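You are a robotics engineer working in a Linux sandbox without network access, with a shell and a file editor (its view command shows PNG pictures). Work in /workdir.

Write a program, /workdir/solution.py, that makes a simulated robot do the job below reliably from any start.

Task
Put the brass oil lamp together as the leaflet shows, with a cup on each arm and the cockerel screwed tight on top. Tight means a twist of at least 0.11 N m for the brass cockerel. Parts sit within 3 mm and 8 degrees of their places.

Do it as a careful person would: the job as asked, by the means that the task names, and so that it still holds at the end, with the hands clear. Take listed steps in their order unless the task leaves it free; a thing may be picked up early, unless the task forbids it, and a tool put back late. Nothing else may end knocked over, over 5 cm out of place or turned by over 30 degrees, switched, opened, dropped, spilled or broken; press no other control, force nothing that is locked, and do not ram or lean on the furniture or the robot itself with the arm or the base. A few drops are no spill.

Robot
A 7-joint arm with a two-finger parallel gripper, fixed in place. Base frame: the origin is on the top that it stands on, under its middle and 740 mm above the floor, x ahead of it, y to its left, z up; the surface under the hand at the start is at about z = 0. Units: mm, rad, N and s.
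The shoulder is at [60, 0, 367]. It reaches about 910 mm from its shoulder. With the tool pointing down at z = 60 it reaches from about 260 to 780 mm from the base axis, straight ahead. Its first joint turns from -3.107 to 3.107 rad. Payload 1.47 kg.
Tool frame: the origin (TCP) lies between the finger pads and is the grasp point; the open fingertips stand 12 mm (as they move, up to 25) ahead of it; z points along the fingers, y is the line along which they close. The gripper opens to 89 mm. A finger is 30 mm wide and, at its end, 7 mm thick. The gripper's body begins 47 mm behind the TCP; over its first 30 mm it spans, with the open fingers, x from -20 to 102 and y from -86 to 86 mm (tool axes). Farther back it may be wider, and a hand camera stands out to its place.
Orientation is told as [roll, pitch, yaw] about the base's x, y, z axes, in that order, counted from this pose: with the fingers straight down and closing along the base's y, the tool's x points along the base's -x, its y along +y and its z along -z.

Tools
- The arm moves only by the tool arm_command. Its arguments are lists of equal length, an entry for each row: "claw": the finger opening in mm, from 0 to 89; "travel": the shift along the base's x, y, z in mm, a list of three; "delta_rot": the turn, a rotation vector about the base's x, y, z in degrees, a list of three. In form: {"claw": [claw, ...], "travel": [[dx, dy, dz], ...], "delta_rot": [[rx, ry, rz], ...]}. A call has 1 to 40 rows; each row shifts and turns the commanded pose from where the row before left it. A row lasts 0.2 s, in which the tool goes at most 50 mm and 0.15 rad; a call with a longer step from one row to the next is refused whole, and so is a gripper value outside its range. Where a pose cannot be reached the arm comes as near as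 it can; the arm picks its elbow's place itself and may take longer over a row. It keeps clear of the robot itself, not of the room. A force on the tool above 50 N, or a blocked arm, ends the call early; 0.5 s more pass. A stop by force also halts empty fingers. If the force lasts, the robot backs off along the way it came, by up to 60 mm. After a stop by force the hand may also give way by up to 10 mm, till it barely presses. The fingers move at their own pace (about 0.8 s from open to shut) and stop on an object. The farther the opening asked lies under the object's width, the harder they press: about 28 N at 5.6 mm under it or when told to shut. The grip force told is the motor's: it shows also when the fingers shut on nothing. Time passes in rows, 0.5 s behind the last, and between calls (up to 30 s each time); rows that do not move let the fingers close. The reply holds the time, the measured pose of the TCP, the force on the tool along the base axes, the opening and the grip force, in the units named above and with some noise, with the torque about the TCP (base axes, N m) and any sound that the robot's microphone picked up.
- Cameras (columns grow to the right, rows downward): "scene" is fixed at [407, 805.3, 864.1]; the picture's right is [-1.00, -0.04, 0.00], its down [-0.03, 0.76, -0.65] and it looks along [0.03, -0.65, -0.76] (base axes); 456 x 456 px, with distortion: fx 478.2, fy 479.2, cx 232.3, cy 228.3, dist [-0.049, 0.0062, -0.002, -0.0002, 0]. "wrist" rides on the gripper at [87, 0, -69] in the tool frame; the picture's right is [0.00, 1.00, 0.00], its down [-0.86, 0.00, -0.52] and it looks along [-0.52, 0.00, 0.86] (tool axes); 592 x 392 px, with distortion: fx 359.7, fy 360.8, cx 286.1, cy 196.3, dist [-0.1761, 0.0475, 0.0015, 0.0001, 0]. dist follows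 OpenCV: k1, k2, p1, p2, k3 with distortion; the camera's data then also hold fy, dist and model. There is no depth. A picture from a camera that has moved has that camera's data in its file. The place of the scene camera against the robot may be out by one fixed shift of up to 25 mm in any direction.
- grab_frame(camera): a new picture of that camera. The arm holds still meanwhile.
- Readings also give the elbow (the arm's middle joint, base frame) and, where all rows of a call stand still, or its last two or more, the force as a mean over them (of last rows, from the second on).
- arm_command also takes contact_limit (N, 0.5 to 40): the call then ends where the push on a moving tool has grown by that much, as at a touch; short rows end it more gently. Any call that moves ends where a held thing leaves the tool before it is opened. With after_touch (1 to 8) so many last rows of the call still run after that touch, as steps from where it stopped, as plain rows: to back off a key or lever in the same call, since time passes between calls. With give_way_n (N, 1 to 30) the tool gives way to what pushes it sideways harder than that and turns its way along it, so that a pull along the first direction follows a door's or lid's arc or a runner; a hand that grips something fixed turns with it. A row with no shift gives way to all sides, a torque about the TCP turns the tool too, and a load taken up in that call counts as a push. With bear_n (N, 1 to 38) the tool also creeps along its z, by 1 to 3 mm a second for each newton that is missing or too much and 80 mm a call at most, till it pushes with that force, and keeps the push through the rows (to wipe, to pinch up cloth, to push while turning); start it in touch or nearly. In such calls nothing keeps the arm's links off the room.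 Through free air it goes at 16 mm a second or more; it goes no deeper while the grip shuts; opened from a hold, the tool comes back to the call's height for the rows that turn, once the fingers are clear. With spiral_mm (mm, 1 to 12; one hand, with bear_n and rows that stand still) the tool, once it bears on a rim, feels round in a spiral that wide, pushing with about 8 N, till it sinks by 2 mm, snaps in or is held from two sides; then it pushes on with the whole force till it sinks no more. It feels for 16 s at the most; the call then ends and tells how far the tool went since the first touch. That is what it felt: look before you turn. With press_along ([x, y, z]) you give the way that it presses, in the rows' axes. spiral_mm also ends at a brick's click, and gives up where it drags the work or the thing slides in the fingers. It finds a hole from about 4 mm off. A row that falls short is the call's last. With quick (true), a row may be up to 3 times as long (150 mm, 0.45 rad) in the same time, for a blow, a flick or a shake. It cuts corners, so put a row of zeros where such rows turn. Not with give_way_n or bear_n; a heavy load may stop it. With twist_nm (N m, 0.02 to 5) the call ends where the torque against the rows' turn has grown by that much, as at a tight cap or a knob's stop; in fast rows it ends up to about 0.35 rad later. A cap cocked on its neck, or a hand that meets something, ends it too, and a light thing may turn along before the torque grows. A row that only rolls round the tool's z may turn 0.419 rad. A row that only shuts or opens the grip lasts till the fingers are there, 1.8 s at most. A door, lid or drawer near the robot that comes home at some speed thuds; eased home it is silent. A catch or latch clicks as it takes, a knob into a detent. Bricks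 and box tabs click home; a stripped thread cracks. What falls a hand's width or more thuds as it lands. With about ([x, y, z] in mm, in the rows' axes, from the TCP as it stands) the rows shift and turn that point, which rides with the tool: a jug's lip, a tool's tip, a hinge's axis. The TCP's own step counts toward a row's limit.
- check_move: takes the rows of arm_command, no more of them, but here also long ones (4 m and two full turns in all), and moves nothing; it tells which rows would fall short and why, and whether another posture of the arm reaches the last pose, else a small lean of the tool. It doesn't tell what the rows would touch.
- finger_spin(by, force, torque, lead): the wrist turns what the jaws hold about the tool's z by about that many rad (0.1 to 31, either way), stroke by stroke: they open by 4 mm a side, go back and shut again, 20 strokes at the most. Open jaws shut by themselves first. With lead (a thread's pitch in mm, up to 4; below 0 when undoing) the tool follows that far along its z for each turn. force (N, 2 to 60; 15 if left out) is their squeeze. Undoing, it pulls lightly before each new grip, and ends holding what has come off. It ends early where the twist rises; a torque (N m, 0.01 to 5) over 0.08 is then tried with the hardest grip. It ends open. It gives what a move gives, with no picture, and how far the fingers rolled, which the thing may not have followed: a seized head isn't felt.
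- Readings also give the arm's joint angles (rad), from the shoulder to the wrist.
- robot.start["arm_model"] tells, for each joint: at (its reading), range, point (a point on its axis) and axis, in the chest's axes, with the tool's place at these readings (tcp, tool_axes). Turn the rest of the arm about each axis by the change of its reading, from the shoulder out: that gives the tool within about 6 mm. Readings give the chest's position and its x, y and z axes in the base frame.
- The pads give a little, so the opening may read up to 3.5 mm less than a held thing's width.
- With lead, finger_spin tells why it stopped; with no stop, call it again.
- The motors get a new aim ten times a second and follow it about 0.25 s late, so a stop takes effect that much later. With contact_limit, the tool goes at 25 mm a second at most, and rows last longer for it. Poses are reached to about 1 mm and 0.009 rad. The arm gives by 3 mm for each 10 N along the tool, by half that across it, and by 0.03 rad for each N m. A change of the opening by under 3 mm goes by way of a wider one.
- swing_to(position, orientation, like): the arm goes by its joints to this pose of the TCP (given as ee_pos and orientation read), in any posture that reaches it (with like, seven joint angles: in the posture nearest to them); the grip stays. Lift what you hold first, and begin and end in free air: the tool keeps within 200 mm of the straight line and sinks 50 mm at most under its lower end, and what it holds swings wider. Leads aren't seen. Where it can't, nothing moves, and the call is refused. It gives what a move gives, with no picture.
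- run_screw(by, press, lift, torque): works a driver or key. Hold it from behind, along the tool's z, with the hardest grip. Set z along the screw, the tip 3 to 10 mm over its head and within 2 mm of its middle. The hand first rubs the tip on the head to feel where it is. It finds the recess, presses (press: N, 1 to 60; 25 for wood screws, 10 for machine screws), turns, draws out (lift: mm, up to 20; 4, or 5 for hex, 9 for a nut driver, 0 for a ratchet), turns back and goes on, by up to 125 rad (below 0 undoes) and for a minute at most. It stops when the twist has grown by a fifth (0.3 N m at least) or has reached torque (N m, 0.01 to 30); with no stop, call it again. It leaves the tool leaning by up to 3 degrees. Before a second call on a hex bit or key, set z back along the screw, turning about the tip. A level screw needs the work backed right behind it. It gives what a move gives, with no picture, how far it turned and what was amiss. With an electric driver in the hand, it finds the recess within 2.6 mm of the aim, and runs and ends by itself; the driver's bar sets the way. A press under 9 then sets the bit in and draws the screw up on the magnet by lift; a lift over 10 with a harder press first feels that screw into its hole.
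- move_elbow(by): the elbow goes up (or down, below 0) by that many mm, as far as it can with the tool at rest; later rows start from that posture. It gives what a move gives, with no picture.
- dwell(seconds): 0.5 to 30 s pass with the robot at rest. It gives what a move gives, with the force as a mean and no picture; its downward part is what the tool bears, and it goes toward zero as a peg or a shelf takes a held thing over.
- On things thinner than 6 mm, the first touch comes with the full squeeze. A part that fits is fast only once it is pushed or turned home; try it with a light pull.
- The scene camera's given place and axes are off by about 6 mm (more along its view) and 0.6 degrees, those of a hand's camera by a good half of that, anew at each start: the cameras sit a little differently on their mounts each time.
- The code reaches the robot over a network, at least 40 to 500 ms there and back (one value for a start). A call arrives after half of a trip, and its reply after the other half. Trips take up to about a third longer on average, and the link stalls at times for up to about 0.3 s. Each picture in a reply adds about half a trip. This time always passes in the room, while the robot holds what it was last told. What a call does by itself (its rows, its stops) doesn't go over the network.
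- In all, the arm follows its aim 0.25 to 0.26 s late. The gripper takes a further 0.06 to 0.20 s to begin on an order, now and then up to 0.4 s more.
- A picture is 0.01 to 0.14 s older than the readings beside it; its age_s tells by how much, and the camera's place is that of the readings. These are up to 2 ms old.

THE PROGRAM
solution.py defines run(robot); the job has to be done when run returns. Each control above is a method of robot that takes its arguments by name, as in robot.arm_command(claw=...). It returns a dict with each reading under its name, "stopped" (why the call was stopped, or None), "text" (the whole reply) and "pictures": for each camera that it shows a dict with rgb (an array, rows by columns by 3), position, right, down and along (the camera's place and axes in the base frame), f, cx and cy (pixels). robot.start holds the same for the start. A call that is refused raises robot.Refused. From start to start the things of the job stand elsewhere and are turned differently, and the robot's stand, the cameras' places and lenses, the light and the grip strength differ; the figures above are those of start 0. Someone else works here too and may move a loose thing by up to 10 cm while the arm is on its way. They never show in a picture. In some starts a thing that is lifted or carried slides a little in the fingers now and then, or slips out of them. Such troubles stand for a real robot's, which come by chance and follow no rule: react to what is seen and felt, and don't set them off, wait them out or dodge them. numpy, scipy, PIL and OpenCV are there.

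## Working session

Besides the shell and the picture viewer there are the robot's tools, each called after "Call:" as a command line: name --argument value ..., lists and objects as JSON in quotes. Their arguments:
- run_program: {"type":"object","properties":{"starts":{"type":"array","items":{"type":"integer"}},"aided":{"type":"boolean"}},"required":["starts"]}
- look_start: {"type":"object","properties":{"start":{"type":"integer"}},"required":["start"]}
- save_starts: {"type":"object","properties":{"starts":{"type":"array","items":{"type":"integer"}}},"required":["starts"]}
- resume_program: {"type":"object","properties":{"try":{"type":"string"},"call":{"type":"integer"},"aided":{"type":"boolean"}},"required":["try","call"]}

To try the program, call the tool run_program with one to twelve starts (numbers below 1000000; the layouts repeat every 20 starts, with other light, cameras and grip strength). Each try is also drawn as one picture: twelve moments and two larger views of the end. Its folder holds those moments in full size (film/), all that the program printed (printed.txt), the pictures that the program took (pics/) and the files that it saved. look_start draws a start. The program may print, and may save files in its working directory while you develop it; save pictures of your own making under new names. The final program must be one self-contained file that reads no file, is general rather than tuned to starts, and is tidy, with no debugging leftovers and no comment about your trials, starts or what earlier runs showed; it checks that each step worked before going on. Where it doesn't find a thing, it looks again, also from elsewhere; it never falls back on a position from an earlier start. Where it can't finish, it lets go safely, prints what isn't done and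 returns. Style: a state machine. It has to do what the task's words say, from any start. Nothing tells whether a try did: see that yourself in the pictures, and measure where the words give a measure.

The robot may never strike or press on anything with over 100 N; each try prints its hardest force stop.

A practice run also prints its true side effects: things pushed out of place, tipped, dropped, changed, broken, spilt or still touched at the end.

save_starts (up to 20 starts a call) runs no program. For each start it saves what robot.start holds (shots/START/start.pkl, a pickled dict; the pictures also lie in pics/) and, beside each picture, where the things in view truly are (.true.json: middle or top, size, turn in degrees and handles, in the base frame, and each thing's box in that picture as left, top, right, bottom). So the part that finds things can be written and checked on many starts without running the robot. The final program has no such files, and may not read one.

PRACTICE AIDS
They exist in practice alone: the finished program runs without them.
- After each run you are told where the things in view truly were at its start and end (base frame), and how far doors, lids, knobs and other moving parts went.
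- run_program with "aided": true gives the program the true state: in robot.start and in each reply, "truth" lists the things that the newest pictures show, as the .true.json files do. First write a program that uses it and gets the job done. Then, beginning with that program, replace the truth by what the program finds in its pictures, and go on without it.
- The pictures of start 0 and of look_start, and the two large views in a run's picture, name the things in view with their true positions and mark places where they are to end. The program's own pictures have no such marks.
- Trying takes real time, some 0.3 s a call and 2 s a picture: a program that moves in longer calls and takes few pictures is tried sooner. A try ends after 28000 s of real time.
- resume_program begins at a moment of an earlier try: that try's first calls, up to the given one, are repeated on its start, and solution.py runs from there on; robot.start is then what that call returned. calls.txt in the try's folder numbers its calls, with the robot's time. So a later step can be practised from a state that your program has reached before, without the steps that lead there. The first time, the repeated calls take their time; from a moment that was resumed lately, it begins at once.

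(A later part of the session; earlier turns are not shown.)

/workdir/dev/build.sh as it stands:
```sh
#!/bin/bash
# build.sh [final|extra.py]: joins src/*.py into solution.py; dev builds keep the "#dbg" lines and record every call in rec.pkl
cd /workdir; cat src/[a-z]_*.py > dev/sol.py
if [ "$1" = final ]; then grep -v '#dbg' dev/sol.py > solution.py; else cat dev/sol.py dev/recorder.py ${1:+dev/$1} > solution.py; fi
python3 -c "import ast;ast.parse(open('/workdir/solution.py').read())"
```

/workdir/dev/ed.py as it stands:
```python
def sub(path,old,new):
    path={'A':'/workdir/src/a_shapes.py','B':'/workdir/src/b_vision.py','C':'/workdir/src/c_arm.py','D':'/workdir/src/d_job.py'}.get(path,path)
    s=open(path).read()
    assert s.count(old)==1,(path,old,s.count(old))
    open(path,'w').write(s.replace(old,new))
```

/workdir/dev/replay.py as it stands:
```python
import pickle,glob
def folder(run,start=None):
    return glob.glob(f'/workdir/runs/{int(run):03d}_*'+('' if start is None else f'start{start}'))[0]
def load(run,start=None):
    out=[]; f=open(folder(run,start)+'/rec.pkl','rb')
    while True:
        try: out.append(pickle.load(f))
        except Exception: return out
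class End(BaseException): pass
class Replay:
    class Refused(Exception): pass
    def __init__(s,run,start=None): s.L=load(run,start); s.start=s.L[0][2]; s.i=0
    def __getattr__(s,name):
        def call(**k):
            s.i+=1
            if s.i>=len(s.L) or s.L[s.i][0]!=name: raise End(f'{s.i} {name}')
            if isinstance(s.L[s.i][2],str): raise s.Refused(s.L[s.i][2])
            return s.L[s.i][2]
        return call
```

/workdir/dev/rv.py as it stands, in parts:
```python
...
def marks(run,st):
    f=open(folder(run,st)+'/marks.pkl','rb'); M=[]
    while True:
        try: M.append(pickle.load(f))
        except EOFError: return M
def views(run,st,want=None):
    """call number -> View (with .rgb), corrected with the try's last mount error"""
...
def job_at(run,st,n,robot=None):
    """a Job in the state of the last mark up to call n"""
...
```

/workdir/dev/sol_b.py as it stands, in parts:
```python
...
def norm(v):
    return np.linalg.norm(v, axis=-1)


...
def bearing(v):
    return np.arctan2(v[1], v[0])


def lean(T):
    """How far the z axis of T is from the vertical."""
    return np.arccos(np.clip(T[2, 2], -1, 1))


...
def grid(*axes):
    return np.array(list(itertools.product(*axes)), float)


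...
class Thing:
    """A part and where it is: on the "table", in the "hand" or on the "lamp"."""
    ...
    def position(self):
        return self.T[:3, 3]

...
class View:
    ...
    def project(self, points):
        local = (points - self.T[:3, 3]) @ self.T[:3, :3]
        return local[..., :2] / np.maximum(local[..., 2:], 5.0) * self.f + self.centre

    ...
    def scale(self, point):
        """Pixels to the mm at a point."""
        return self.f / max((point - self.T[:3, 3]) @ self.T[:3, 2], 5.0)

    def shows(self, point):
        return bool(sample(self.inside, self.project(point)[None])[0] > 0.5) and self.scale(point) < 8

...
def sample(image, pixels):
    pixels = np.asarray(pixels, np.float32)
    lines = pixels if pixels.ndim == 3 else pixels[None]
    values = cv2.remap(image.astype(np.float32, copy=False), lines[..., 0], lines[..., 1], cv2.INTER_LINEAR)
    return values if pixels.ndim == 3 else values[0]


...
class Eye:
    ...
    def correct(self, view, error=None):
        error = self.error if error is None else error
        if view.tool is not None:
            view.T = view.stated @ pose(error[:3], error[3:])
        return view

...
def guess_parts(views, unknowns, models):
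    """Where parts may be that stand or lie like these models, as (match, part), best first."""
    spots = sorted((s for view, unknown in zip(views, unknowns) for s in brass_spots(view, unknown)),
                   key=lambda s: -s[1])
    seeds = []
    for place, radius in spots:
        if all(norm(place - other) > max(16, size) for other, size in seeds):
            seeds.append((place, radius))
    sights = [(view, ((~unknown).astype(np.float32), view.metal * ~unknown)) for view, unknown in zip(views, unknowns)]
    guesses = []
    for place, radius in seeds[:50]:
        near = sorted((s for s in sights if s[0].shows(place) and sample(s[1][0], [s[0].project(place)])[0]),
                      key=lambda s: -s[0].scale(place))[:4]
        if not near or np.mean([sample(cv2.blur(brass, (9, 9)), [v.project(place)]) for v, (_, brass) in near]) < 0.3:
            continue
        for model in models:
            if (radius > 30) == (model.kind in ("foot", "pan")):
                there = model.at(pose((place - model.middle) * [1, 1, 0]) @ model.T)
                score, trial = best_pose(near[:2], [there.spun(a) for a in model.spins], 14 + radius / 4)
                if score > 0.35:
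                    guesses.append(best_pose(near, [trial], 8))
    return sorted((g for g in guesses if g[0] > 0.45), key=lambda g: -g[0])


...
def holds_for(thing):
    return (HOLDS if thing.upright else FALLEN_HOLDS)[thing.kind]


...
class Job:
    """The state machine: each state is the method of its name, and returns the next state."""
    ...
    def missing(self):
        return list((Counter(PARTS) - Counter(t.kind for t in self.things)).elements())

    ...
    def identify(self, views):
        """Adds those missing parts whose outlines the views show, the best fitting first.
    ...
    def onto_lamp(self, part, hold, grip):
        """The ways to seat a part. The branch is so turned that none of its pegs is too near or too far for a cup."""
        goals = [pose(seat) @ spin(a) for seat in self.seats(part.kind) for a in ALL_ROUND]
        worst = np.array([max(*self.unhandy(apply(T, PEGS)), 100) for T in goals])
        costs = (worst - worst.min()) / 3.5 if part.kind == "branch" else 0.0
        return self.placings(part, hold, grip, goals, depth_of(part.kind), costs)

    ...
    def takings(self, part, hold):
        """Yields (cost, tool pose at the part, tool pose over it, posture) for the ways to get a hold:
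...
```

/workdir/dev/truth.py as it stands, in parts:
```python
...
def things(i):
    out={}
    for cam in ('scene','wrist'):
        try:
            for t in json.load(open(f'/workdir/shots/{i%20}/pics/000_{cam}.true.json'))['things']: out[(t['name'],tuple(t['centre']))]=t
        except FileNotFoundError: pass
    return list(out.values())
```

View /workdir/dev/v.png

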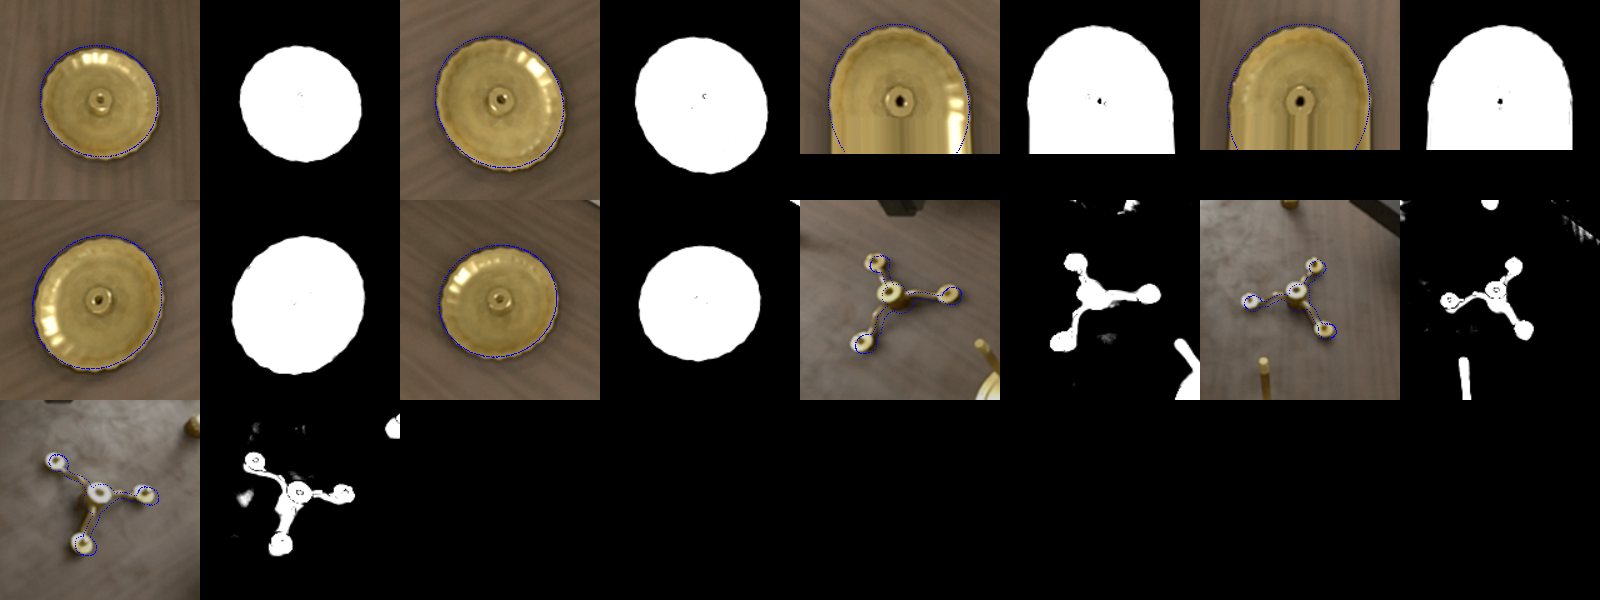

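```bash
cd /workdir/dev && export OMP_NUM_THREADS=1 OPENBLAS_NUM_THREADS=1 && python3 - <<'E'
from ed import sub
sub('B','''        near = sorted((s for s in sights if s[0].shows(place) and sample(s[1][0], [s[0].project(place)])[0]),
                      key=lambda s: -s[0].scale(place))[:4]
''','''        patch = place + radius * grid((-1, 0, 1), (-1, 0, 1), [0])
        near = sorted((s for s in sights if s[0].shows(place) and sample(s[1][0], [s[0].project(place)])[0]),
                      key=lambda s: -s[0].scale(place) * sample(s[1][0], s[0].project(patch)).mean())[:4]
''')
E
./build.sh; cat > t_search.py <<'E'
# t_search.py k/n: every recorded SEARCH after calibration, redone on its pictures, against what was then measured
from rv import *
import sys,glob,re
sol.dbg=lambda *a:None
k,n=map(int,sys.argv[1].split('/'))
tries=[(int(a),int(b)) for p in sorted(glob.glob('../runs/*/marks.pkl')) for a,b in re.findall(r'(\d+)_start(\d+)',p) if int(a)>=15]
say=lambda ts:[(t.kind,t.position[:2].round().astype(int).tolist(),round(np.degrees(lean(t.T)))) for t in ts]
same=0
for r,s in tries[k::n]:
    ms=marks(r,s)
    for a,b in zip(ms,ms[1:]):
        if a['state']=='SEARCH' and a['calibrated']:
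            V,_=views(r,s,range(a['n']+1,b['n']+1)); V=list(V.values())
            th=[Thing(*t) for t in a['things']]; j=Job(type('R',(),{'start':load(r,s)[0][2]})); j.things[:]=th
            j.foot=next((t for t in th if t.kind=='foot'),None) or Thing('foot',a['foot'])
            j.eye.error=a['error']; j.eye.calibrated=True; j.room.leaflet=a['leaflet']; j.setbacks=1
            for i in range(0,len(V),3):
                if j.missing(): j.identify([j.eye.correct(v) for v in V[i:i+3]])
            new=[t for t in j.things if t not in th]; old=[Thing(*t) for t in b['things'][len(th):]]
            if len(new)==len(old) and all(any(t.kind==o.kind and norm(t.middle-o.middle)<6 and abs(lean(t.T)-lean(o.T))<.3 for o in old) for t in new): same+=1
            else: print(r,s,a['n'],len(V),'old',say(old),'new',say(new),j.missing(),flush=True)
print('same',same)
E
(python3 t_search.py 0/2 > a.txt 2>&1 &) ; (python3 t_search.py 1/2 > b.txt 2>&1 &) ; for i in $(seq 56); do sleep 10; pgrep -f t_search >/dev/null || break; done; cat a.txt b.txt
```

```text
same 47
15 14 219 15 old [('cup', [525, 155], 0), ('cockerel', [430, 13], 101)] new [('cup', [525, 155], 0), ('cockerel', [432, 10], 78)] []
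15 14 261 15 old [('cockerel', [431, 13], 101)] new [('cockerel', [432, 10], 78)] []
15 14 302 15 old [] new [('cockerel', [432, 10], 78)] []
15 14 351 12 old [('cockerel', [431, 12], 101)] new [('cockerel', [432, 10], 78)] []
15 14 385 15 old [('cockerel', [430, 12], 101)] new [('cockerel', [432, 10], 78)] []
15 14 426 15 old [('cockerel', [430, 13], 101)] new [('cockerel', [432, 10], 78)] []
15 14 467 15 old [('cockerel', [430, 12], 101)] new [('cockerel', [432, 10], 78)] []
15 14 508 15 old [('cockerel', [431, 13], 101)] new [('cockerel', [432, 10], 78)] []
15 14 549 15 old [] new [('cockerel', [432, 10], 78)] []
same 48
```

```bash
cd /workdir && dev/build.sh
```

```text
(no output)
```

Call:
run_program --starts '[94,95,96,97,98,99,100,101,102,103,104,108]'

```text
start 94: the program ran to its end; ended at 678 s after 336 calls; force stops 0; side effects: none; picture: runs/027_start94/film.png
truly, at the start (base frame, mm): lamp foot middle [318.0, 202.0, 102.0], turned -11.0 degrees; drip pan middle [636.0, 239.0, 11.0], turned -131.0 degrees; tall column middle [488.0, 77.0, 33.0], turned -150.0 degrees; three-armed branch middle [235.0, -33.0, 13.0], turned -129.0 degrees; oil cup middle [514.0, 300.0, 17.0], turned 88.0 degrees; oil cup middle [525.0, 155.0, 17.0], turned 105.0 degrees; oil cup middle [672.0, 443.0, 17.0], turned -65.0 degrees; round bead middle [391.0, 14.0, 18.0], turned 96.0 degrees; brass cockerel middle [339.0, -125.0, 34.0], turned 118.0 degrees; leaflet middle [674.0, -54.0, 133.0], turned -136.0 degrees
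truly, at the end (base frame, mm): lamp foot middle [319.0, 202.0, 102.0], turned -11.0 degrees; drip pan middle [319.0, 202.0, 51.0], turned -71.0 degrees; tall column middle [319.0, 202.0, 95.0], turned -119.0 degrees; three-armed branch middle [324.0, 186.0, 141.0], turned -163.0 degrees; oil cup middle [338.0, 140.0, 155.0], turned -82.0 degrees; oil cup middle [257.0, 217.0, 155.0], turned -60.0 degrees; oil cup middle [363.0, 249.0, 155.0], turned 173.0 degrees; round bead middle [319.0, 202.0, 172.0], turned 125.0 degrees; brass cockerel middle [320.0, 201.0, 224.0], turned 139.0 degrees
The lamp is assembled.

start 95: the program ran to its end; ended at 827 s after 392 calls; force stops 0; side effects: none; picture: runs/027_start95/film.png
truly, at the start (base frame, mm): lamp foot middle [521.0, 31.0, 102.0], turned -56.0 degrees; drip pan middle [608.0, 163.0, 11.0], turned -135.0 degrees; tall column middle [344.0, 96.0, 33.0], turned -154.0 degrees; three-armed branch middle [327.0, -136.0, 13.0], turned 1.0 degrees; oil cup middle [842.0, 213.0, 17.0], turned 71.0 degrees; oil cup middle [425.0, 111.0, 17.0], turned -145.0 degrees; oil cup middle [661.0, 292.0, 17.0], turned 14.0 degrees; round bead middle [429.0, -58.0, 18.0], turned -138.0 degrees; brass cockerel middle [249.0, -2.0, 34.0], turned 134.0 degrees; leaflet middle [662.0, -120.0, 133.0], turned -135.0 degrees
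truly, at the end (base frame, mm): lamp foot middle [521.0, 31.0, 102.0], turned -56.0 degrees; drip pan middle [521.0, 31.0, 51.0], turned -169.0 degrees; tall column middle [521.0, 30.0, 95.0], turned -170.0 degrees; three-armed branch middle [522.0, 47.0, 141.0], turned 0.0 degrees; oil cup middle [577.0, -2.0, 155.0], turned -179.0 degrees; oil cup middle [466.0, -1.0, 155.0], turned -13.0 degrees; oil cup middle [522.0, 95.0, 155.0], turned 121.0 degrees; round bead middle [522.0, 31.0, 172.0], turned -142.0 degrees; brass cockerel middle [520.0, 30.0, 224.0], turned 50.0 degrees; leaflet middle [662.0, -120.0, 133.0], turned -135.0 degrees
The column slipped from the fingers.
Looking for the column.
Looking for the branch.
The lamp is assembled.

start 96: the program ran to its end; ended at 951 s after 418 calls; force stops 0; side effects: none; picture: runs/027_start96/film.png
truly, at the start (base frame, mm): lamp foot middle [247.0, -331.0, 102.0], turned 149.0 degrees; drip pan middle [230.0, -133.0, 11.0], turned 6.0 degrees; tall column middle [52.0, -361.0, 33.0], turned 41.0 degrees; three-armed branch middle [300.0, -588.0, 13.0], turned 3.0 degrees; oil cup middle [367.0, -48.0, 17.0], turned -166.0 degrees; oil cup middle [-14.0, -164.0, 17.0], turned -22.0 degrees; oil cup middle [308.0, 132.0, 17.0], turned -141.0 degrees; round bead middle [123.0, -285.0, 18.0], turned 89.0 degrees; brass cockerel middle [165.0, -480.0, 34.0], turned 1.0 degrees
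truly, at the end (base frame, mm): lamp foot middle [246.0, -331.0, 102.0], turned 149.0 degrees; drip pan middle [246.0, -331.0, 51.0], turned -59.0 degrees; tall column middle [247.0, -331.0, 95.0], turned 78.0 degrees; three-armed branch middle [231.0, -327.0, 141.0], turned 77.0 degrees; oil cup middle [265.0, -392.0, 155.0], turned 22.0 degrees; oil cup middle [184.0, -316.0, 155.0], turned -94.0 degrees; oil cup middle [291.0, -284.0, 155.0], turned -129.0 degrees; round bead middle [247.0, -331.0, 172.0], turned 88.0 degrees; brass cockerel middle [245.0, -331.0, 224.0], turned 2.0 degrees; leaflet middle [495.0, -333.0, 133.0], turned -90.0 degrees
The pan slipped from the fingers.
Looking for the pan.
Looking for the cup.
The cup slipped from the fingers.
Looking for the cup.
The lamp is assembled.

start 97: the program ran to its end; ended at 723 s after 261 calls; force stops 0; side effects: none; picture: runs/027_start97/film.png
truly, at the start (base frame, mm): lamp foot middle [489.0, 30.0, 102.0], turned 51.0 degrees; drip pan middle [477.0, 272.0, 11.0], turned 137.0 degrees; tall column middle [587.0, 194.0, 33.0], turned 95.0 degrees; three-armed branch middle [308.0, -106.0, 13.0], turned 27.0 degrees; oil cup middle [309.0, 166.0, 17.0], turned 151.0 degrees; oil cup middle [449.0, 428.0, 17.0], turned -155.0 degrees; oil cup middle [723.0, 185.0, 17.0], turned -145.0 degrees; round bead middle [214.0, -6.0, 18.0], turned 90.0 degrees; brass cockerel middle [186.0, -188.0, 34.0], turned -103.0 degrees
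truly, at the end (base frame, mm): lamp foot middle [559.0, 64.0, 102.0], turned 46.0 degrees; drip pan middle [559.0, 65.0, 51.0], turned 127.0 degrees; tall column middle [560.0, 64.0, 95.0], turned 173.0 degrees; three-armed branch middle [379.0, -93.0, 13.0], turned 19.0 degrees; oil cup middle [309.0, 166.0, 17.0], turned 151.0 degrees; oil cup middle [449.0, 428.0, 17.0], turned -155.0 degrees; oil cup middle [723.0, 185.0, 17.0], turned -145.0 degrees; round bead middle [214.0, -6.0, 18.0], turned 90.0 degrees; brass cockerel middle [186.0, -188.0, 34.0], turned -103.0 degrees; leaflet middle [609.0, -119.0, 133.0], turned -137.0 degrees
Looking for the foot.
The branch slipped from the fingers.
Looking for the branch.
PICK: no clear way
PICK: no clear way
PICK: no clear way
PICK: no clear way
PICK: no clear way
PICK: no clear way
PICK: no clear way
PICK: no clear way
PICK: no clear way
PICK: no clear way
PICK: no clear way
PICK: no clear way
PICK: no clear way
Not on the lamp: branch, bead, cockerel, cup, cup, cup.
The cockerel is not screwed tight.

start 98: the program ran to its end; ended at 928 s after 431 calls; force stops 0; side effects: none; picture: runs/027_start98/film.png
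truly, at the start (base frame, mm): lamp foot middle [591.0, -188.0, 102.0], turned 12.0 degrees; drip pan middle [332.0, -246.0, 11.0], turned 107.0 degrees; tall column middle [220.0, -385.0, 33.0], turned -66.0 degrees; three-armed branch middle [139.0, -264.0, 13.0], turned -10.0 degrees; oil cup middle [847.0, -277.0, 17.0], turned 101.0 degrees; oil cup middle [731.0, -311.0, 17.0], turned 167.0 degrees; oil cup middle [735.0, -191.0, 17.0], turned -144.0 degrees; round bead middle [435.0, -79.0, 18.0], turned 108.0 degrees; brass cockerel middle [311.0, -19.0, 34.0], turned 79.0 degrees
truly, at the end (base frame, mm): lamp foot middle [584.0, -192.0, 102.0], turned 10.0 degrees; drip pan middle [584.0, -192.0, 51.0], turned 38.0 degrees; tall column middle [584.0, -192.0, 95.0], turned -35.0 degrees; three-armed branch middle [595.0, -180.0, 141.0], turned -45.0 degrees; oil cup middle [629.0, -147.0, 155.0], turned -132.0 degrees; oil cup middle [599.0, -253.0, 155.0], turned -144.0 degrees; oil cup middle [522.0, -175.0, 155.0], turned -119.0 degrees; round bead middle [584.0, -193.0, 172.0], turned 173.0 degrees; brass cockerel middle [583.0, -194.0, 224.0], turned 80.0 degrees; leaflet middle [496.0, -480.0, 133.0], turned 172.0 degrees
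Looking for the cup.
Looking for the branch.
LOWER: the branch does not go to its seat
The lamp is assembled.

start 99: the program ran to its end; ended at 1622 s after 795 calls; force stops 0; side effects: none; picture: runs/027_start99/film.png
truly, at the start (base frame, mm): lamp foot middle [448.0, 291.0, 102.0], turned 169.0 degrees; drip pan middle [185.0, 336.0, 11.0], turned 4.0 degrees; tall column middle [506.0, 181.0, 33.0], turned 165.0 degrees; three-armed branch middle [639.0, 259.0, 13.0], turned 9.0 degrees; oil cup middle [302.0, 123.0, 17.0], turned 22.0 degrees; oil cup middle [-51.0, 291.0, 17.0], turned -126.0 degrees; oil cup middle [26.0, 307.0, 17.0], turned 93.0 degrees; round bead middle [201.0, 117.0, 18.0], turned 96.0 degrees; brass cockerel middle [638.0, 125.0, 34.0], turned 27.0 degrees
truly, at the end (base frame, mm): lamp foot middle [448.0, 291.0, 102.0], turned 169.0 degrees; drip pan middle [449.0, 291.0, 51.0], turned -43.0 degrees; tall column middle [448.0, 291.0, 95.0], turned 172.0 degrees; three-armed branch middle [444.0, 307.0, 141.0], turned 15.0 degrees; oil cup middle [470.0, 124.0, 17.0], turned 101.0 degrees; oil cup middle [402.0, 247.0, 155.0], turned 53.0 degrees; oil cup middle [431.0, 353.0, 155.0], turned 80.0 degrees; round bead middle [448.0, 291.0, 172.0], turned -11.0 degrees; brass cockerel middle [447.0, 291.0, 224.0], turned 19.0 degrees
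Looking for the cup.
The cup slipped from the fingers.
Looking for the cup.
The cup slipped from the fingers.
Looking for the cup.
Not on the lamp: cup.
The cockerel is tight.

start 100: the program ran to its end; ended at 710 s after 347 calls; force stops 0; side effects: none; picture: runs/027_start100/film.png
truly, at the start (base frame, mm): lamp foot middle [400.0, 88.0, 102.0], turned 104.0 degrees; drip pan middle [523.0, 231.0, 11.0], turned 47.0 degrees; tall column middle [601.0, 126.0, 33.0], turned 163.0 degrees; three-armed branch middle [251.0, -61.0, 13.0], turned -41.0 degrees; oil cup middle [697.0, 349.0, 17.0], turned 46.0 degrees; oil cup middle [527.0, 13.0, 17.0], turned -149.0 degrees; oil cup middle [353.0, 331.0, 17.0], turned 155.0 degrees; round bead middle [287.0, -232.0, 18.0], turned -165.0 degrees; brass cockerel middle [282.0, 173.0, 34.0], turned 57.0 degrees; leaflet middle [614.0, -100.0, 133.0], turned -135.0 degrees
truly, at the end (base frame, mm): lamp foot middle [401.0, 89.0, 102.0], turned 104.0 degrees; drip pan middle [402.0, 89.0, 51.0], turned 5.0 degrees; tall column middle [401.0, 89.0, 95.0], turned 131.0 degrees; three-armed branch middle [417.0, 94.0, 141.0], turned -75.0 degrees; oil cup middle [464.0, 106.0, 155.0], turned -91.0 degrees; oil cup middle [385.0, 28.0, 155.0], turned -120.0 degrees; oil cup middle [357.0, 135.0, 155.0], turned 133.0 degrees; round bead middle [402.0, 89.0, 172.0], turned -107.0 degrees; brass cockerel middle [400.0, 88.0, 224.0], turned 39.0 degrees
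Looking for the cup.
The lamp is assembled.

start 101: the program ran to its end; ended at 788 s after 359 calls; force stops 0; side effects: none; picture: runs/027_start101/film.png
truly, at the start (base frame, mm): lamp foot middle [324.0, 154.0, 102.0], turned 163.0 degrees; drip pan middle [605.0, 116.0, 11.0], turned -129.0 degrees; tall column middle [523.0, 24.0, 33.0], turned -79.0 degrees; three-armed branch middle [273.0, -241.0, 13.0], turned -28.0 degrees; oil cup middle [434.0, 41.0, 17.0], turned 147.0 degrees; oil cup middle [666.0, 300.0, 17.0], turned -69.0 degrees; oil cup middle [475.0, 211.0, 17.0], turned 100.0 degrees; round bead middle [378.0, -143.0, 18.0], turned -27.0 degrees; brass cockerel middle [418.0, -36.0, 34.0], turned -36.0 degrees; leaflet middle [664.0, -101.0, 133.0], turned -133.0 degrees
truly, at the end (base frame, mm): lamp foot middle [325.0, 155.0, 102.0], turned 163.0 degrees; drip pan middle [326.0, 155.0, 51.0], turned -147.0 degrees; tall column middle [325.0, 156.0, 95.0], turned -89.0 degrees; three-armed branch middle [340.0, 163.0, 141.0], turned -61.0 degrees; oil cup middle [324.0, 92.0, 155.0], turned 133.0 degrees; oil cup middle [382.0, 187.0, 155.0], turned 55.0 degrees; oil cup middle [271.0, 189.0, 155.0], turned -95.0 degrees; round bead middle [325.0, 156.0, 172.0], turned 40.0 degrees; brass cockerel middle [324.0, 156.0, 224.0], turned -24.0 degrees
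The lamp is assembled.

start 102: the program ran to its end; ended at 918 s after 449 calls; force stops 0; side effects: none; picture: runs/027_start102/film.png
truly, at the start (base frame, mm): lamp foot middle [300.0, -131.0, 102.0], turned 17.0 degrees; drip pan middle [451.0, -318.0, 11.0], turned -25.0 degrees; tall column middle [260.0, -308.0, 33.0], turned -121.0 degrees; three-armed branch middle [52.0, -253.0, 13.0], turned 172.0 degrees; oil cup middle [617.0, -290.0, 17.0], turned 24.0 degrees; oil cup middle [470.0, -77.0, 17.0], turned -18.0 degrees; oil cup middle [775.0, -314.0, 17.0], turned -145.0 degrees; round bead middle [328.0, -304.0, 18.0], turned -105.0 degrees; brass cockerel middle [273.0, -386.0, 34.0], turned -97.0 degrees; leaflet middle [300.0, -546.0, 133.0], turned -179.0 degrees
truly, at the end (base frame, mm): lamp foot middle [301.0, -131.0, 102.0], turned 17.0 degrees; drip pan middle [301.0, -131.0, 51.0], turned -13.0 degrees; tall column middle [301.0, -131.0, 95.0], turned -125.0 degrees; three-armed branch middle [291.0, -144.0, 141.0], turned 143.0 degrees; oil cup middle [263.0, -182.0, 155.0], turned -9.0 degrees; oil cup middle [276.0, -72.0, 155.0], turned 21.0 degrees; oil cup middle [364.0, -140.0, 155.0], turned -19.0 degrees; round bead middle [301.0, -131.0, 172.0], turned -61.0 degrees; brass cockerel middle [302.0, -130.0, 224.0], turned -129.0 degrees
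The pan slipped from the fingers.
Looking for the pan.
The cockerel slipped from the fingers.
Looking for the cockerel.
Looking for the cockerel.
LOWER: the cockerel does not go to its seat
Looking for the cockerel.
The lamp is assembled.

start 103: the program ran to its end; ended at 683 s after 316 calls; force stops 0; side effects: none; picture: runs/027_start103/film.png
truly, at the start (base frame, mm): lamp foot middle [301.0, -336.0, 102.0], turned -170.0 degrees; drip pan middle [298.0, -143.0, 11.0], turned -135.0 degrees; tall column middle [109.0, -268.0, 33.0], turned -176.0 degrees; three-armed branch middle [330.0, -628.0, 13.0], turned 166.0 degrees; oil cup middle [232.0, -481.0, 17.0], turned 1.0 degrees; oil cup middle [111.0, -148.0, 17.0], turned 79.0 degrees; oil cup middle [215.0, -2.0, 17.0], turned 164.0 degrees; round bead middle [177.0, -556.0, 18.0], turned 158.0 degrees; brass cockerel middle [154.0, -658.0, 34.0], turned -126.0 degrees; leaflet middle [532.0, -329.0, 133.0], turned -90.0 degrees
truly, at the end (base frame, mm): lamp foot middle [301.0, -336.0, 102.0], turned -170.0 degrees; drip pan middle [301.0, -337.0, 51.0], turned -137.0 degrees; tall column middle [301.0, -337.0, 95.0], turned -167.0 degrees; three-armed branch middle [315.0, -344.0, 141.0], turned -121.0 degrees; oil cup middle [356.0, -369.0, 155.0], turned 6.0 degrees; oil cup middle [245.0, -366.0, 155.0], turned -7.0 degrees; oil cup middle [302.0, -272.0, 155.0], turned -127.0 degrees; round bead middle [301.0, -337.0, 172.0], turned 154.0 degrees; brass cockerel middle [302.0, -335.0, 224.0], turned -130.0 degrees; leaflet middle [532.0, -329.0, 133.0], turned -90.0 degrees
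The lamp is assembled.

start 104: the program ran to its end; ended at 731 s after 326 calls; force stops 0; side effects: none; picture: runs/027_start104/film.png
truly, at the start (base frame, mm): lamp foot middle [445.0, 104.0, 102.0], turned 32.0 degrees; drip pan middle [649.0, 230.0, 11.0], turned 24.0 degrees; tall column middle [322.0, 56.0, 33.0], turned -121.0 degrees; three-armed branch middle [378.0, -91.0, 13.0], turned -168.0 degrees; oil cup middle [430.0, 317.0, 17.0], turned 15.0 degrees; oil cup middle [559.0, 437.0, 17.0], turned 156.0 degrees; oil cup middle [735.0, 375.0, 17.0], turned 6.0 degrees; round bead middle [514.0, -36.0, 18.0], turned 110.0 degrees; brass cockerel middle [222.0, 18.0, 34.0], turned -152.0 degrees; leaflet middle [721.0, -37.0, 133.0], turned -136.0 degrees
truly, at the end (base frame, mm): lamp foot middle [446.0, 104.0, 102.0], turned 32.0 degrees; drip pan middle [446.0, 105.0, 51.0], turned -37.0 degrees; tall column middle [446.0, 104.0, 95.0], turned -101.0 degrees; three-armed branch middle [446.0, 88.0, 141.0], turned 180.0 degrees; oil cup middle [391.0, 137.0, 155.0], turned 16.0 degrees; oil cup middle [446.0, 40.0, 155.0], turned 134.0 degrees; oil cup middle [502.0, 136.0, 155.0], turned 148.0 degrees; round bead middle [446.0, 104.0, 172.0], turned 118.0 degrees; brass cockerel middle [446.0, 106.0, 224.0], turned -85.0 degrees; leaflet middle [721.0, -37.0, 133.0], turned -136.0 degrees
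The lamp is assembled.

start 108: the program ran to its end; ended at 729 s after 350 calls; force stops 0; side effects: none; picture: runs/027_start108/film.png
truly, at the start (base frame, mm): lamp foot middle [356.0, 201.0, 102.0], turned -121.0 degrees; drip pan middle [596.0, 211.0, 11.0], turned 39.0 degrees; tall column middle [365.0, -94.0, 33.0], turned -87.0 degrees; three-armed branch middle [483.0, 52.0, 13.0], turned 41.0 degrees; oil cup middle [452.0, 383.0, 17.0], turned 111.0 degrees; oil cup middle [743.0, 444.0, 17.0], turned 119.0 degrees; oil cup middle [783.0, 348.0, 17.0], turned 97.0 degrees; round bead middle [320.0, 26.0, 18.0], turned -115.0 degrees; brass cockerel middle [216.0, -212.0, 34.0], turned -114.0 degrees
truly, at the end (base frame, mm): lamp foot middle [356.0, 202.0, 102.0], turned -121.0 degrees; drip pan middle [356.0, 201.0, 51.0], turned 7.0 degrees; tall column middle [357.0, 202.0, 95.0], turned -39.0 degrees; three-armed branch middle [343.0, 210.0, 141.0], turned 60.0 degrees; oil cup middle [301.0, 235.0, 155.0], turned 124.0 degrees; oil cup middle [413.0, 234.0, 155.0], turned -32.0 degrees; oil cup middle [356.0, 138.0, 155.0], turned 177.0 degrees; round bead middle [356.0, 202.0, 172.0], turned -124.0 degrees; brass cockerel middle [356.0, 203.0, 224.0], turned -83.0 degrees
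Looking for the bead.
The lamp is assembled.
```

```bash
cd /workdir; grep -A42 -m1 "MEASURE branch" runs/027_start97/log.txt | cut -c1-170; echo ======; grep -n -A75 -m1 "SLIPPED" runs/027_start99/log.txt | grep -v "guess.*0\.[0-4][0-9]*\] \[" | cut -c1-175
```

```text
[114] MEASURE branch 323.9
[118] [0.75] [ 314.73 -120.11    0.06] 0.0 0.045838750616995765
[118] PICK branch 334.8
[120]   sees branch [0.87] [816.] [ 0.65 -0.25 -0.1 ] 0.6
[120] [ 315.05 -120.12   -0.18] (27.4, 28) heading [-243.   28.] True [-0.58  0.25  0.    2.54  0.33  0.81  0.24]
[122] None [-0.74 -0.47  0.26]
[123]   sees branch [0.84] [866.] [ 0.24 -0.19 -0.36] 0.5
[124] width 28.0 21.1 [-0.2, 0.1, -0.1] [0.1, -0.04, -0.07]
[127] in hand 28.0 [ 0. -0.  0.] [0. 0. 0.] 0.71
[127] CARRY branch 347.4
[128] SLIPPED [448.3 -57.4 250.6] stopped: the held thing left the tool; the commanded pose is
[128] DROPPED branch 353.6
[128] SEARCH branch 353.6
[135]   guess branch [ 383.74 -107.9     0.01] 0.0 0.78 [0.77] [1384.]
[135] CHOOSE branch 367.4
[135] MEASURE branch 367.4
[139] [0.79] [ 384.04 -108.05   -0.08] 0.0 -0.09121707463985226
[139] PICK branch 381.1
[139] TROUBLE no clear way
[139] RECOVER branch 381.1
[141] CHOOSE branch 388.4
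[141] VERIFY branch 388.4
[145] lamp [0.74] [558.79  64.49  -0.37] [ 0.11 -0.07 -0.  ]
[145] CHOOSE branch 396.6
[145] MEASURE branch 396.6
[149] [0.79] [ 383.76 -107.95   -0.16] 0.0 -0.1645103035191325
[149] PICK branch 409.4
[149] TROUBLE no clear way
[149] RECOVER branch 409.4
[151] CHOOSE branch 415.7
[151] VERIFY branch 415.7
[155] lamp [0.75] [558.81  64.62  -0.23] [ 0.07  0.1  -0.  ]
[155] CHOOSE branch 424.0
[155] MEASURE branch 424.0
[159] [0.8] [ 383.86 -107.97   -0.2 ] 0.0 -0.21185139539994996
[159] PICK branch 437.1
[159] TROUBLE no clear way
[159] RECOVER branch 437.1
[161] CHOOSE branch 443.4
[161] VERIFY branch 443.4
[165] lamp [0.76] [558.92  64.91  -0.3 ] [ 0.15  0.34 -0.  ]
[165] CHOOSE branch 451.6
[165] MEASURE branch 451.6
======
238:[338] SLIPPED [422.6 118.9  78.7] stopped: the held thing left the tool; the commanded pose is
239-[338] DROPPED cup 741.8
240-[338] SEARCH cup 741.8
241-[346]   guess cup [434.24 131.19  10.83] 67.0 0.85 [0.87] [287.]
242-[346] CHOOSE cup 757.8
243-[346] MEASURE cup 757.8
244-[353] [0.95] [434.45 131.48  10.56] 66.7 -0.375003107402307
245-[353] PICK cup 771.3
246-[355]   sees cup [0.99] [166.] [-0.05 -0.15 -0.38] 0.1
247-[355] [434.49 131.44  10.61] (46, np.float64(-56.99999999999999)) heading [-138.   10.] False [ 0.34  0.22  0.04  2.27 -0.09  0.81 -0.29]
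248-[357] None [ 0.37 -0.01  0.11]
249-[358]   sees cup [0.8] [252.] [1.26 0.66 0.17] 0.6
250-[359] width 44.6 23.0 [1.1, 0.0, 0.0] [-0.01, 0.02, 0.01]
251-[362] in hand 44.6 [0. 0. 0.] [-0.  0. -0.] 0.74
252-[362] PUT_DOWN cup 796.2
253-[365] in hand 44.6 [0. 0. 0.] [-0.  0. -0.] 0.34
254-[370] CHOOSE cup 814.3
255-[370] MEASURE cup 814.3
256-[376] [0.92] [470.76 125.24  -0.21] 0.0 -0.21442895100628223
257-[376] PICK cup 823.8
258-[378]   sees cup [0.95] [208.] [ 0.1  -0.08  0.05] 0.1
259-[378] [470.73 125.17  -0.17] (46, 0) heading [-121.   -0.] False [ 0.29  0.35  0.01  2.39 -0.01  0.4  -0.73]
260-[380] None [-0.93  1.63  0.96]
261-[381]   sees cup [0.97] [285.] [0.17 0.12 0.14] 0.1
262-[382] width 45.5 22.5 [0.1, 0.2, 0.3] [0.02, 0.02, 0.01]
263-[384] SLIPPED [471.3 125.6  91.3] stopped in row 5: the held thing left the tool; the commande
264-[384] DROPPED cup 844.0
265-[385] SEARCH cup 844.9
266-[393]   guess cup [465.68 125.68   0.05] 0.0 0.89 [0.86] [319.]
267-[393] CHOOSE cup 859.3
268-[393] MEASURE cup 859.3
269-[397] [0.93] [465.97 125.88  -0.15] 0.0 -0.15596275745065924
270-[397] PICK cup 866.6
271-[399]   sees cup [0.97] [216.] [-0.09 -0.09 -0.47] 0.2
272-[399] [466.03 125.87  -0.21] (46, 15) heading [-171.   15.] False [0.28 0.47 0.01 2.14 0.04 0.8  0.09]
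273-[401] None [-1.37 -0.1  -0.84]
274-[402]   sees cup [0.93] [282.] [0.4  0.15 0.03] 0.2
275-[403] width 44.8 22.4 [0.0, -0.7, -0.3] [0.01, 0.0, 0.01]
276-[406] in hand 44.8 [ 0. -0.  0.] [-0.  0. -0.] 0.7
277-[406] PUT_DOWN cup 886.9
278-[408] in hand 44.8 [ 0. -0.  0.] [-0.  0. -0.] 0.67
279-[413] CHOOSE cup 900.6
280-[413] MEASURE cup 900.6
281-[417] [0.95] [470.57 122.85  -0.48] 0.0 -0.4842763238213579
282-[417] PICK cup 906.9
283-[419]   sees cup [1.] [205.] [ 0.21  0.44 -0.54] 0.4
284-[419] [470.73 123.    -0.35] (46, 0) heading [-241.   -0.] False [ 0.3   0.35 -0.01  2.4   0.01  0.4   1.34]
285-[421] None [ 0.57 -0.6   0.46]
286-[422]   sees cup [0.95] [286.] [-0.18 -0.17 -0.05] 0.3
287-[423] width 45.0 22.5 [0.6, -0.6, 0.4] [0.02, 0.01, 0.01]
288-[426] in hand 45.0 [ 0. -0.  0.] [-0.  0.  0.] 0.65
289-[426] PUT_DOWN cup 926.6
290-[428] in hand 45.0 [ 0. -0.  0.] [-0.  0.  0.] 0.64
291-[433] CHOOSE cup 941.1
292-[433] MEASURE cup 941.1
293-[437] [0.95] [470.26 124.42  -0.73] 0.1 -0.7415419756103458
294-[437] PICK cup 947.3
295-[439]   sees cup [0.97] [220.] [ 0.79  0.01 -0.01] 0.6
296-[439] [470.35 124.4   -0.7 ] (46, 15) heading [-168.   15.] False [ 0.29  0.47 -0.01  2.13  0.03  0.8   0.05]
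297-[441] None [ 1.25  0.78 -0.24]
298-[442]   sees cup [0.96] [275.] [ 0.67 -0.05  0.01] 0.4
299-[443] width 45.4 22.1 [0.0, -1.0, -0.2] [-0.04, -0.01, 0.04]
300-[446] in hand 44.6 [-0.07 -0.02 -0.15] [-0.1  0.3 -0. ] 0.59
301-[446] PUT_DOWN cup 968.0
302-[448] in hand 44.6 [-0.07 -0.02 -0.15] [-0.1  0.3 -0. ] 0.57
303-[453] CHOOSE cup 981.9
304-[453] MEASURE cup 981.9
305-[457] [0.93] [470.44 123.53  -0.32] 0.0 -0.3302254949316701
306-[457] PICK cup 987.6
307-[459]   sees cup [0.99] [205.] [-0.31 -0.07 -0.39] 0.4
308-[459] [470.33 123.52  -0.35] (46, 0) heading [-245.   -0.] False [ 0.33  0.35 -0.03  2.4   0.02  0.39  1.41]
309-[461] None [-0.93 -0.52  0.26]
310-[462]   sees cup [0.96] [288.] [ 0.13 -0.01 -0.05] 0.1
311-[463] width 44.1 23.2 [0.7, 0.4, 0.2] [-0.04, 0.02, 0.0]
312-[466] in hand 44.1 [ 0. -0.  0.] [-0.  0.  0.] 0.64
313-[466] PUT_DOWN cup 1007.4
```

```bash
cd /workdir/dev && export OMP_NUM_THREADS=1 OPENBLAS_NUM_THREADS=1 && grep -E "^\[[0-9]+\] (over|\[.*heading)" ../runs/027_start99/log.txt | sed -n 9,18p | cut -c1-150; python3 - <<'E'
from rv import *
for run,st,n in ((27,99,376),(27,97,139)):
    ms=marks(run,st)
    print(st,[(m['n'],len(m['clutter']),None if m['fence'] is None else np.round(m['fence']).tolist()) for m in ms if m['state'] in('SEARCH','CALIBRATE')]+[len(ms[-1]['clutter'])])
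    j=job_at(run,st,n); print(j.room.leaflet[:2,3],np.degrees(bearing(j.room.leaflet[:2,0])),j.room.fence,[(t.kind,t.where,t.position.round().tolist()) for t in j.things])
    c=[m for m in ms if m['n']<=n][-1]['clutter']; ref=j.foot.position if st==99 else j.part.position
    print('clutter near',c[norm((c-ref)[:,:2])<260])
    p=j.part
    for h in holds_for(p):
        print(h.width,h.tilt,len(list(itertools.islice(j.takings(p,h),3))),bool(next(j.onto_lamp(p,h,h.grips[0]),None)))
E
```

```text
[151] [639.84 125.83   0.33] (10, 0) heading [-153.   -0.] True [ 0.25  0.67 -0.04  1.7   0.04  0.78 -0.28]
[159] over [447.86 290.68 199.  ] 10.0 -135.0 [ 0.59  0.09  0.05  2.06 -0.01  1.   -0.14]
[256] [-50.87 291.45  -0.29] (46, 15) heading [-102.   15.] True [1.47 0.21 0.38 2.6  0.08 0.58 0.41]
[265] over [402.07 246.06 137.27] 45.1 75.0 [ 0.49 -0.07  0.09  2.56  0.38  0.49  2.08]
[286] [ 25.81 307.06  -0.18] (46, 15) heading [-31.  15.] True [ 1.62  0.17  0.14  2.65 -0.43  0.55 -0.46]
[294] over [431.34 352.86 137.46] 45.0 -45.0 [ 0.83  0.3   0.03  2.02 -0.36  0.87 -1.26]
[330] [317.89  32.25  -0.35] (46, 15) heading [-205.   15.] False [ 0.07  0.08 -0.01  2.77  0.24  0.54  0.27]
[355] [434.49 131.44  10.61] (46, np.float64(-56.99999999999999)) heading [-138.   10.] False [ 0.34  0.22  0.04  2.27 -0.09  0.81 -0.29]
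[378] [470.73 125.17  -0.17] (46, 0) heading [-121.   -0.] False [ 0.29  0.35  0.01  2.39 -0.01  0.4  -0.73]
[399] [466.03 125.87  -0.21] (46, 15) heading [-171.   15.] False [0.28 0.47 0.01 2.14 0.04 0.8  0.09]
99 [(13, 172, [-632.0, 365.0, 220.0]), (317, 172, [-632.0, 365.0, 220.0]), (338, 172, [-632.0, 212.0, 220.0]), (385, 172, [-632.0, 212.0, 220.0]), 177]
[402.68 427.32] 4.0 (np.float64(-631.5121918467353), 212.0, 220.0) [('foot', 'table', [448.0, 291.0, 0.0]), ('pan', 'lamp', [448.0, 291.0, 40.0]), ('column', 'lamp', [448.0, 291.0, 62.0]), ('cockerel', 'lamp', [448.0, 291.0, 190.0]), ('bead', 'lamp', [448.0, 291.0, 154.0]), ('cup', 'lamp', [431.0, 353.0, 137.0]), ('cup', 'lamp', [402.0, 246.0, 137.0]), ('branch', 'lamp', [448.0, 291.0, 128.0]), ('cup', 'table', [471.0, 125.0, 0.0])]
clutter near []
46 15 3 False
46 0 3 False
46 30 3 False
46 -15 3 False
46 -30 3 False
46 40 3 False
46 -45 3 False
46 -55 3 False
97 [(13, 129, [-429.0, 569.0, 220.0]), (21, 129, [-429.0, 569.0, 220.0]), (43, 150, [-431.0, 569.0, 220.0]), (128, 150, [-431.0, 569.0, 220.0]), 150]
[538.94 -46.37] -138.00000000000003 (np.float64(-430.7249635919577), np.float64(569.4814166692995), 220.0) [('pan', 'lamp', [559.0, 65.0, 40.0]), ('foot', 'table', [559.0, 65.0, 0.0]), ('cup', 'table', [308.0, 167.0, 0.0]), ('column', 'lamp', [559.0, 65.0, 62.0]), ('bead', 'table', [213.0, -5.0, 0.0]), ('cup', 'table', [722.0, 185.0, 0.0]), ('cockerel', 'table', [185.0, -188.0, 0.0]), ('cup', 'table', [448.0, 429.0, 0.0]), ('branch', 'table', [384.0, -108.0, 0.0])]
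clutter near []
27.4 28 0 True
27.4 35 0 True
27.4 -28 0 True
27.4 35 0 True
27.4 -35 0 True
27.4 0 0 False
27.4 0 0 False
```

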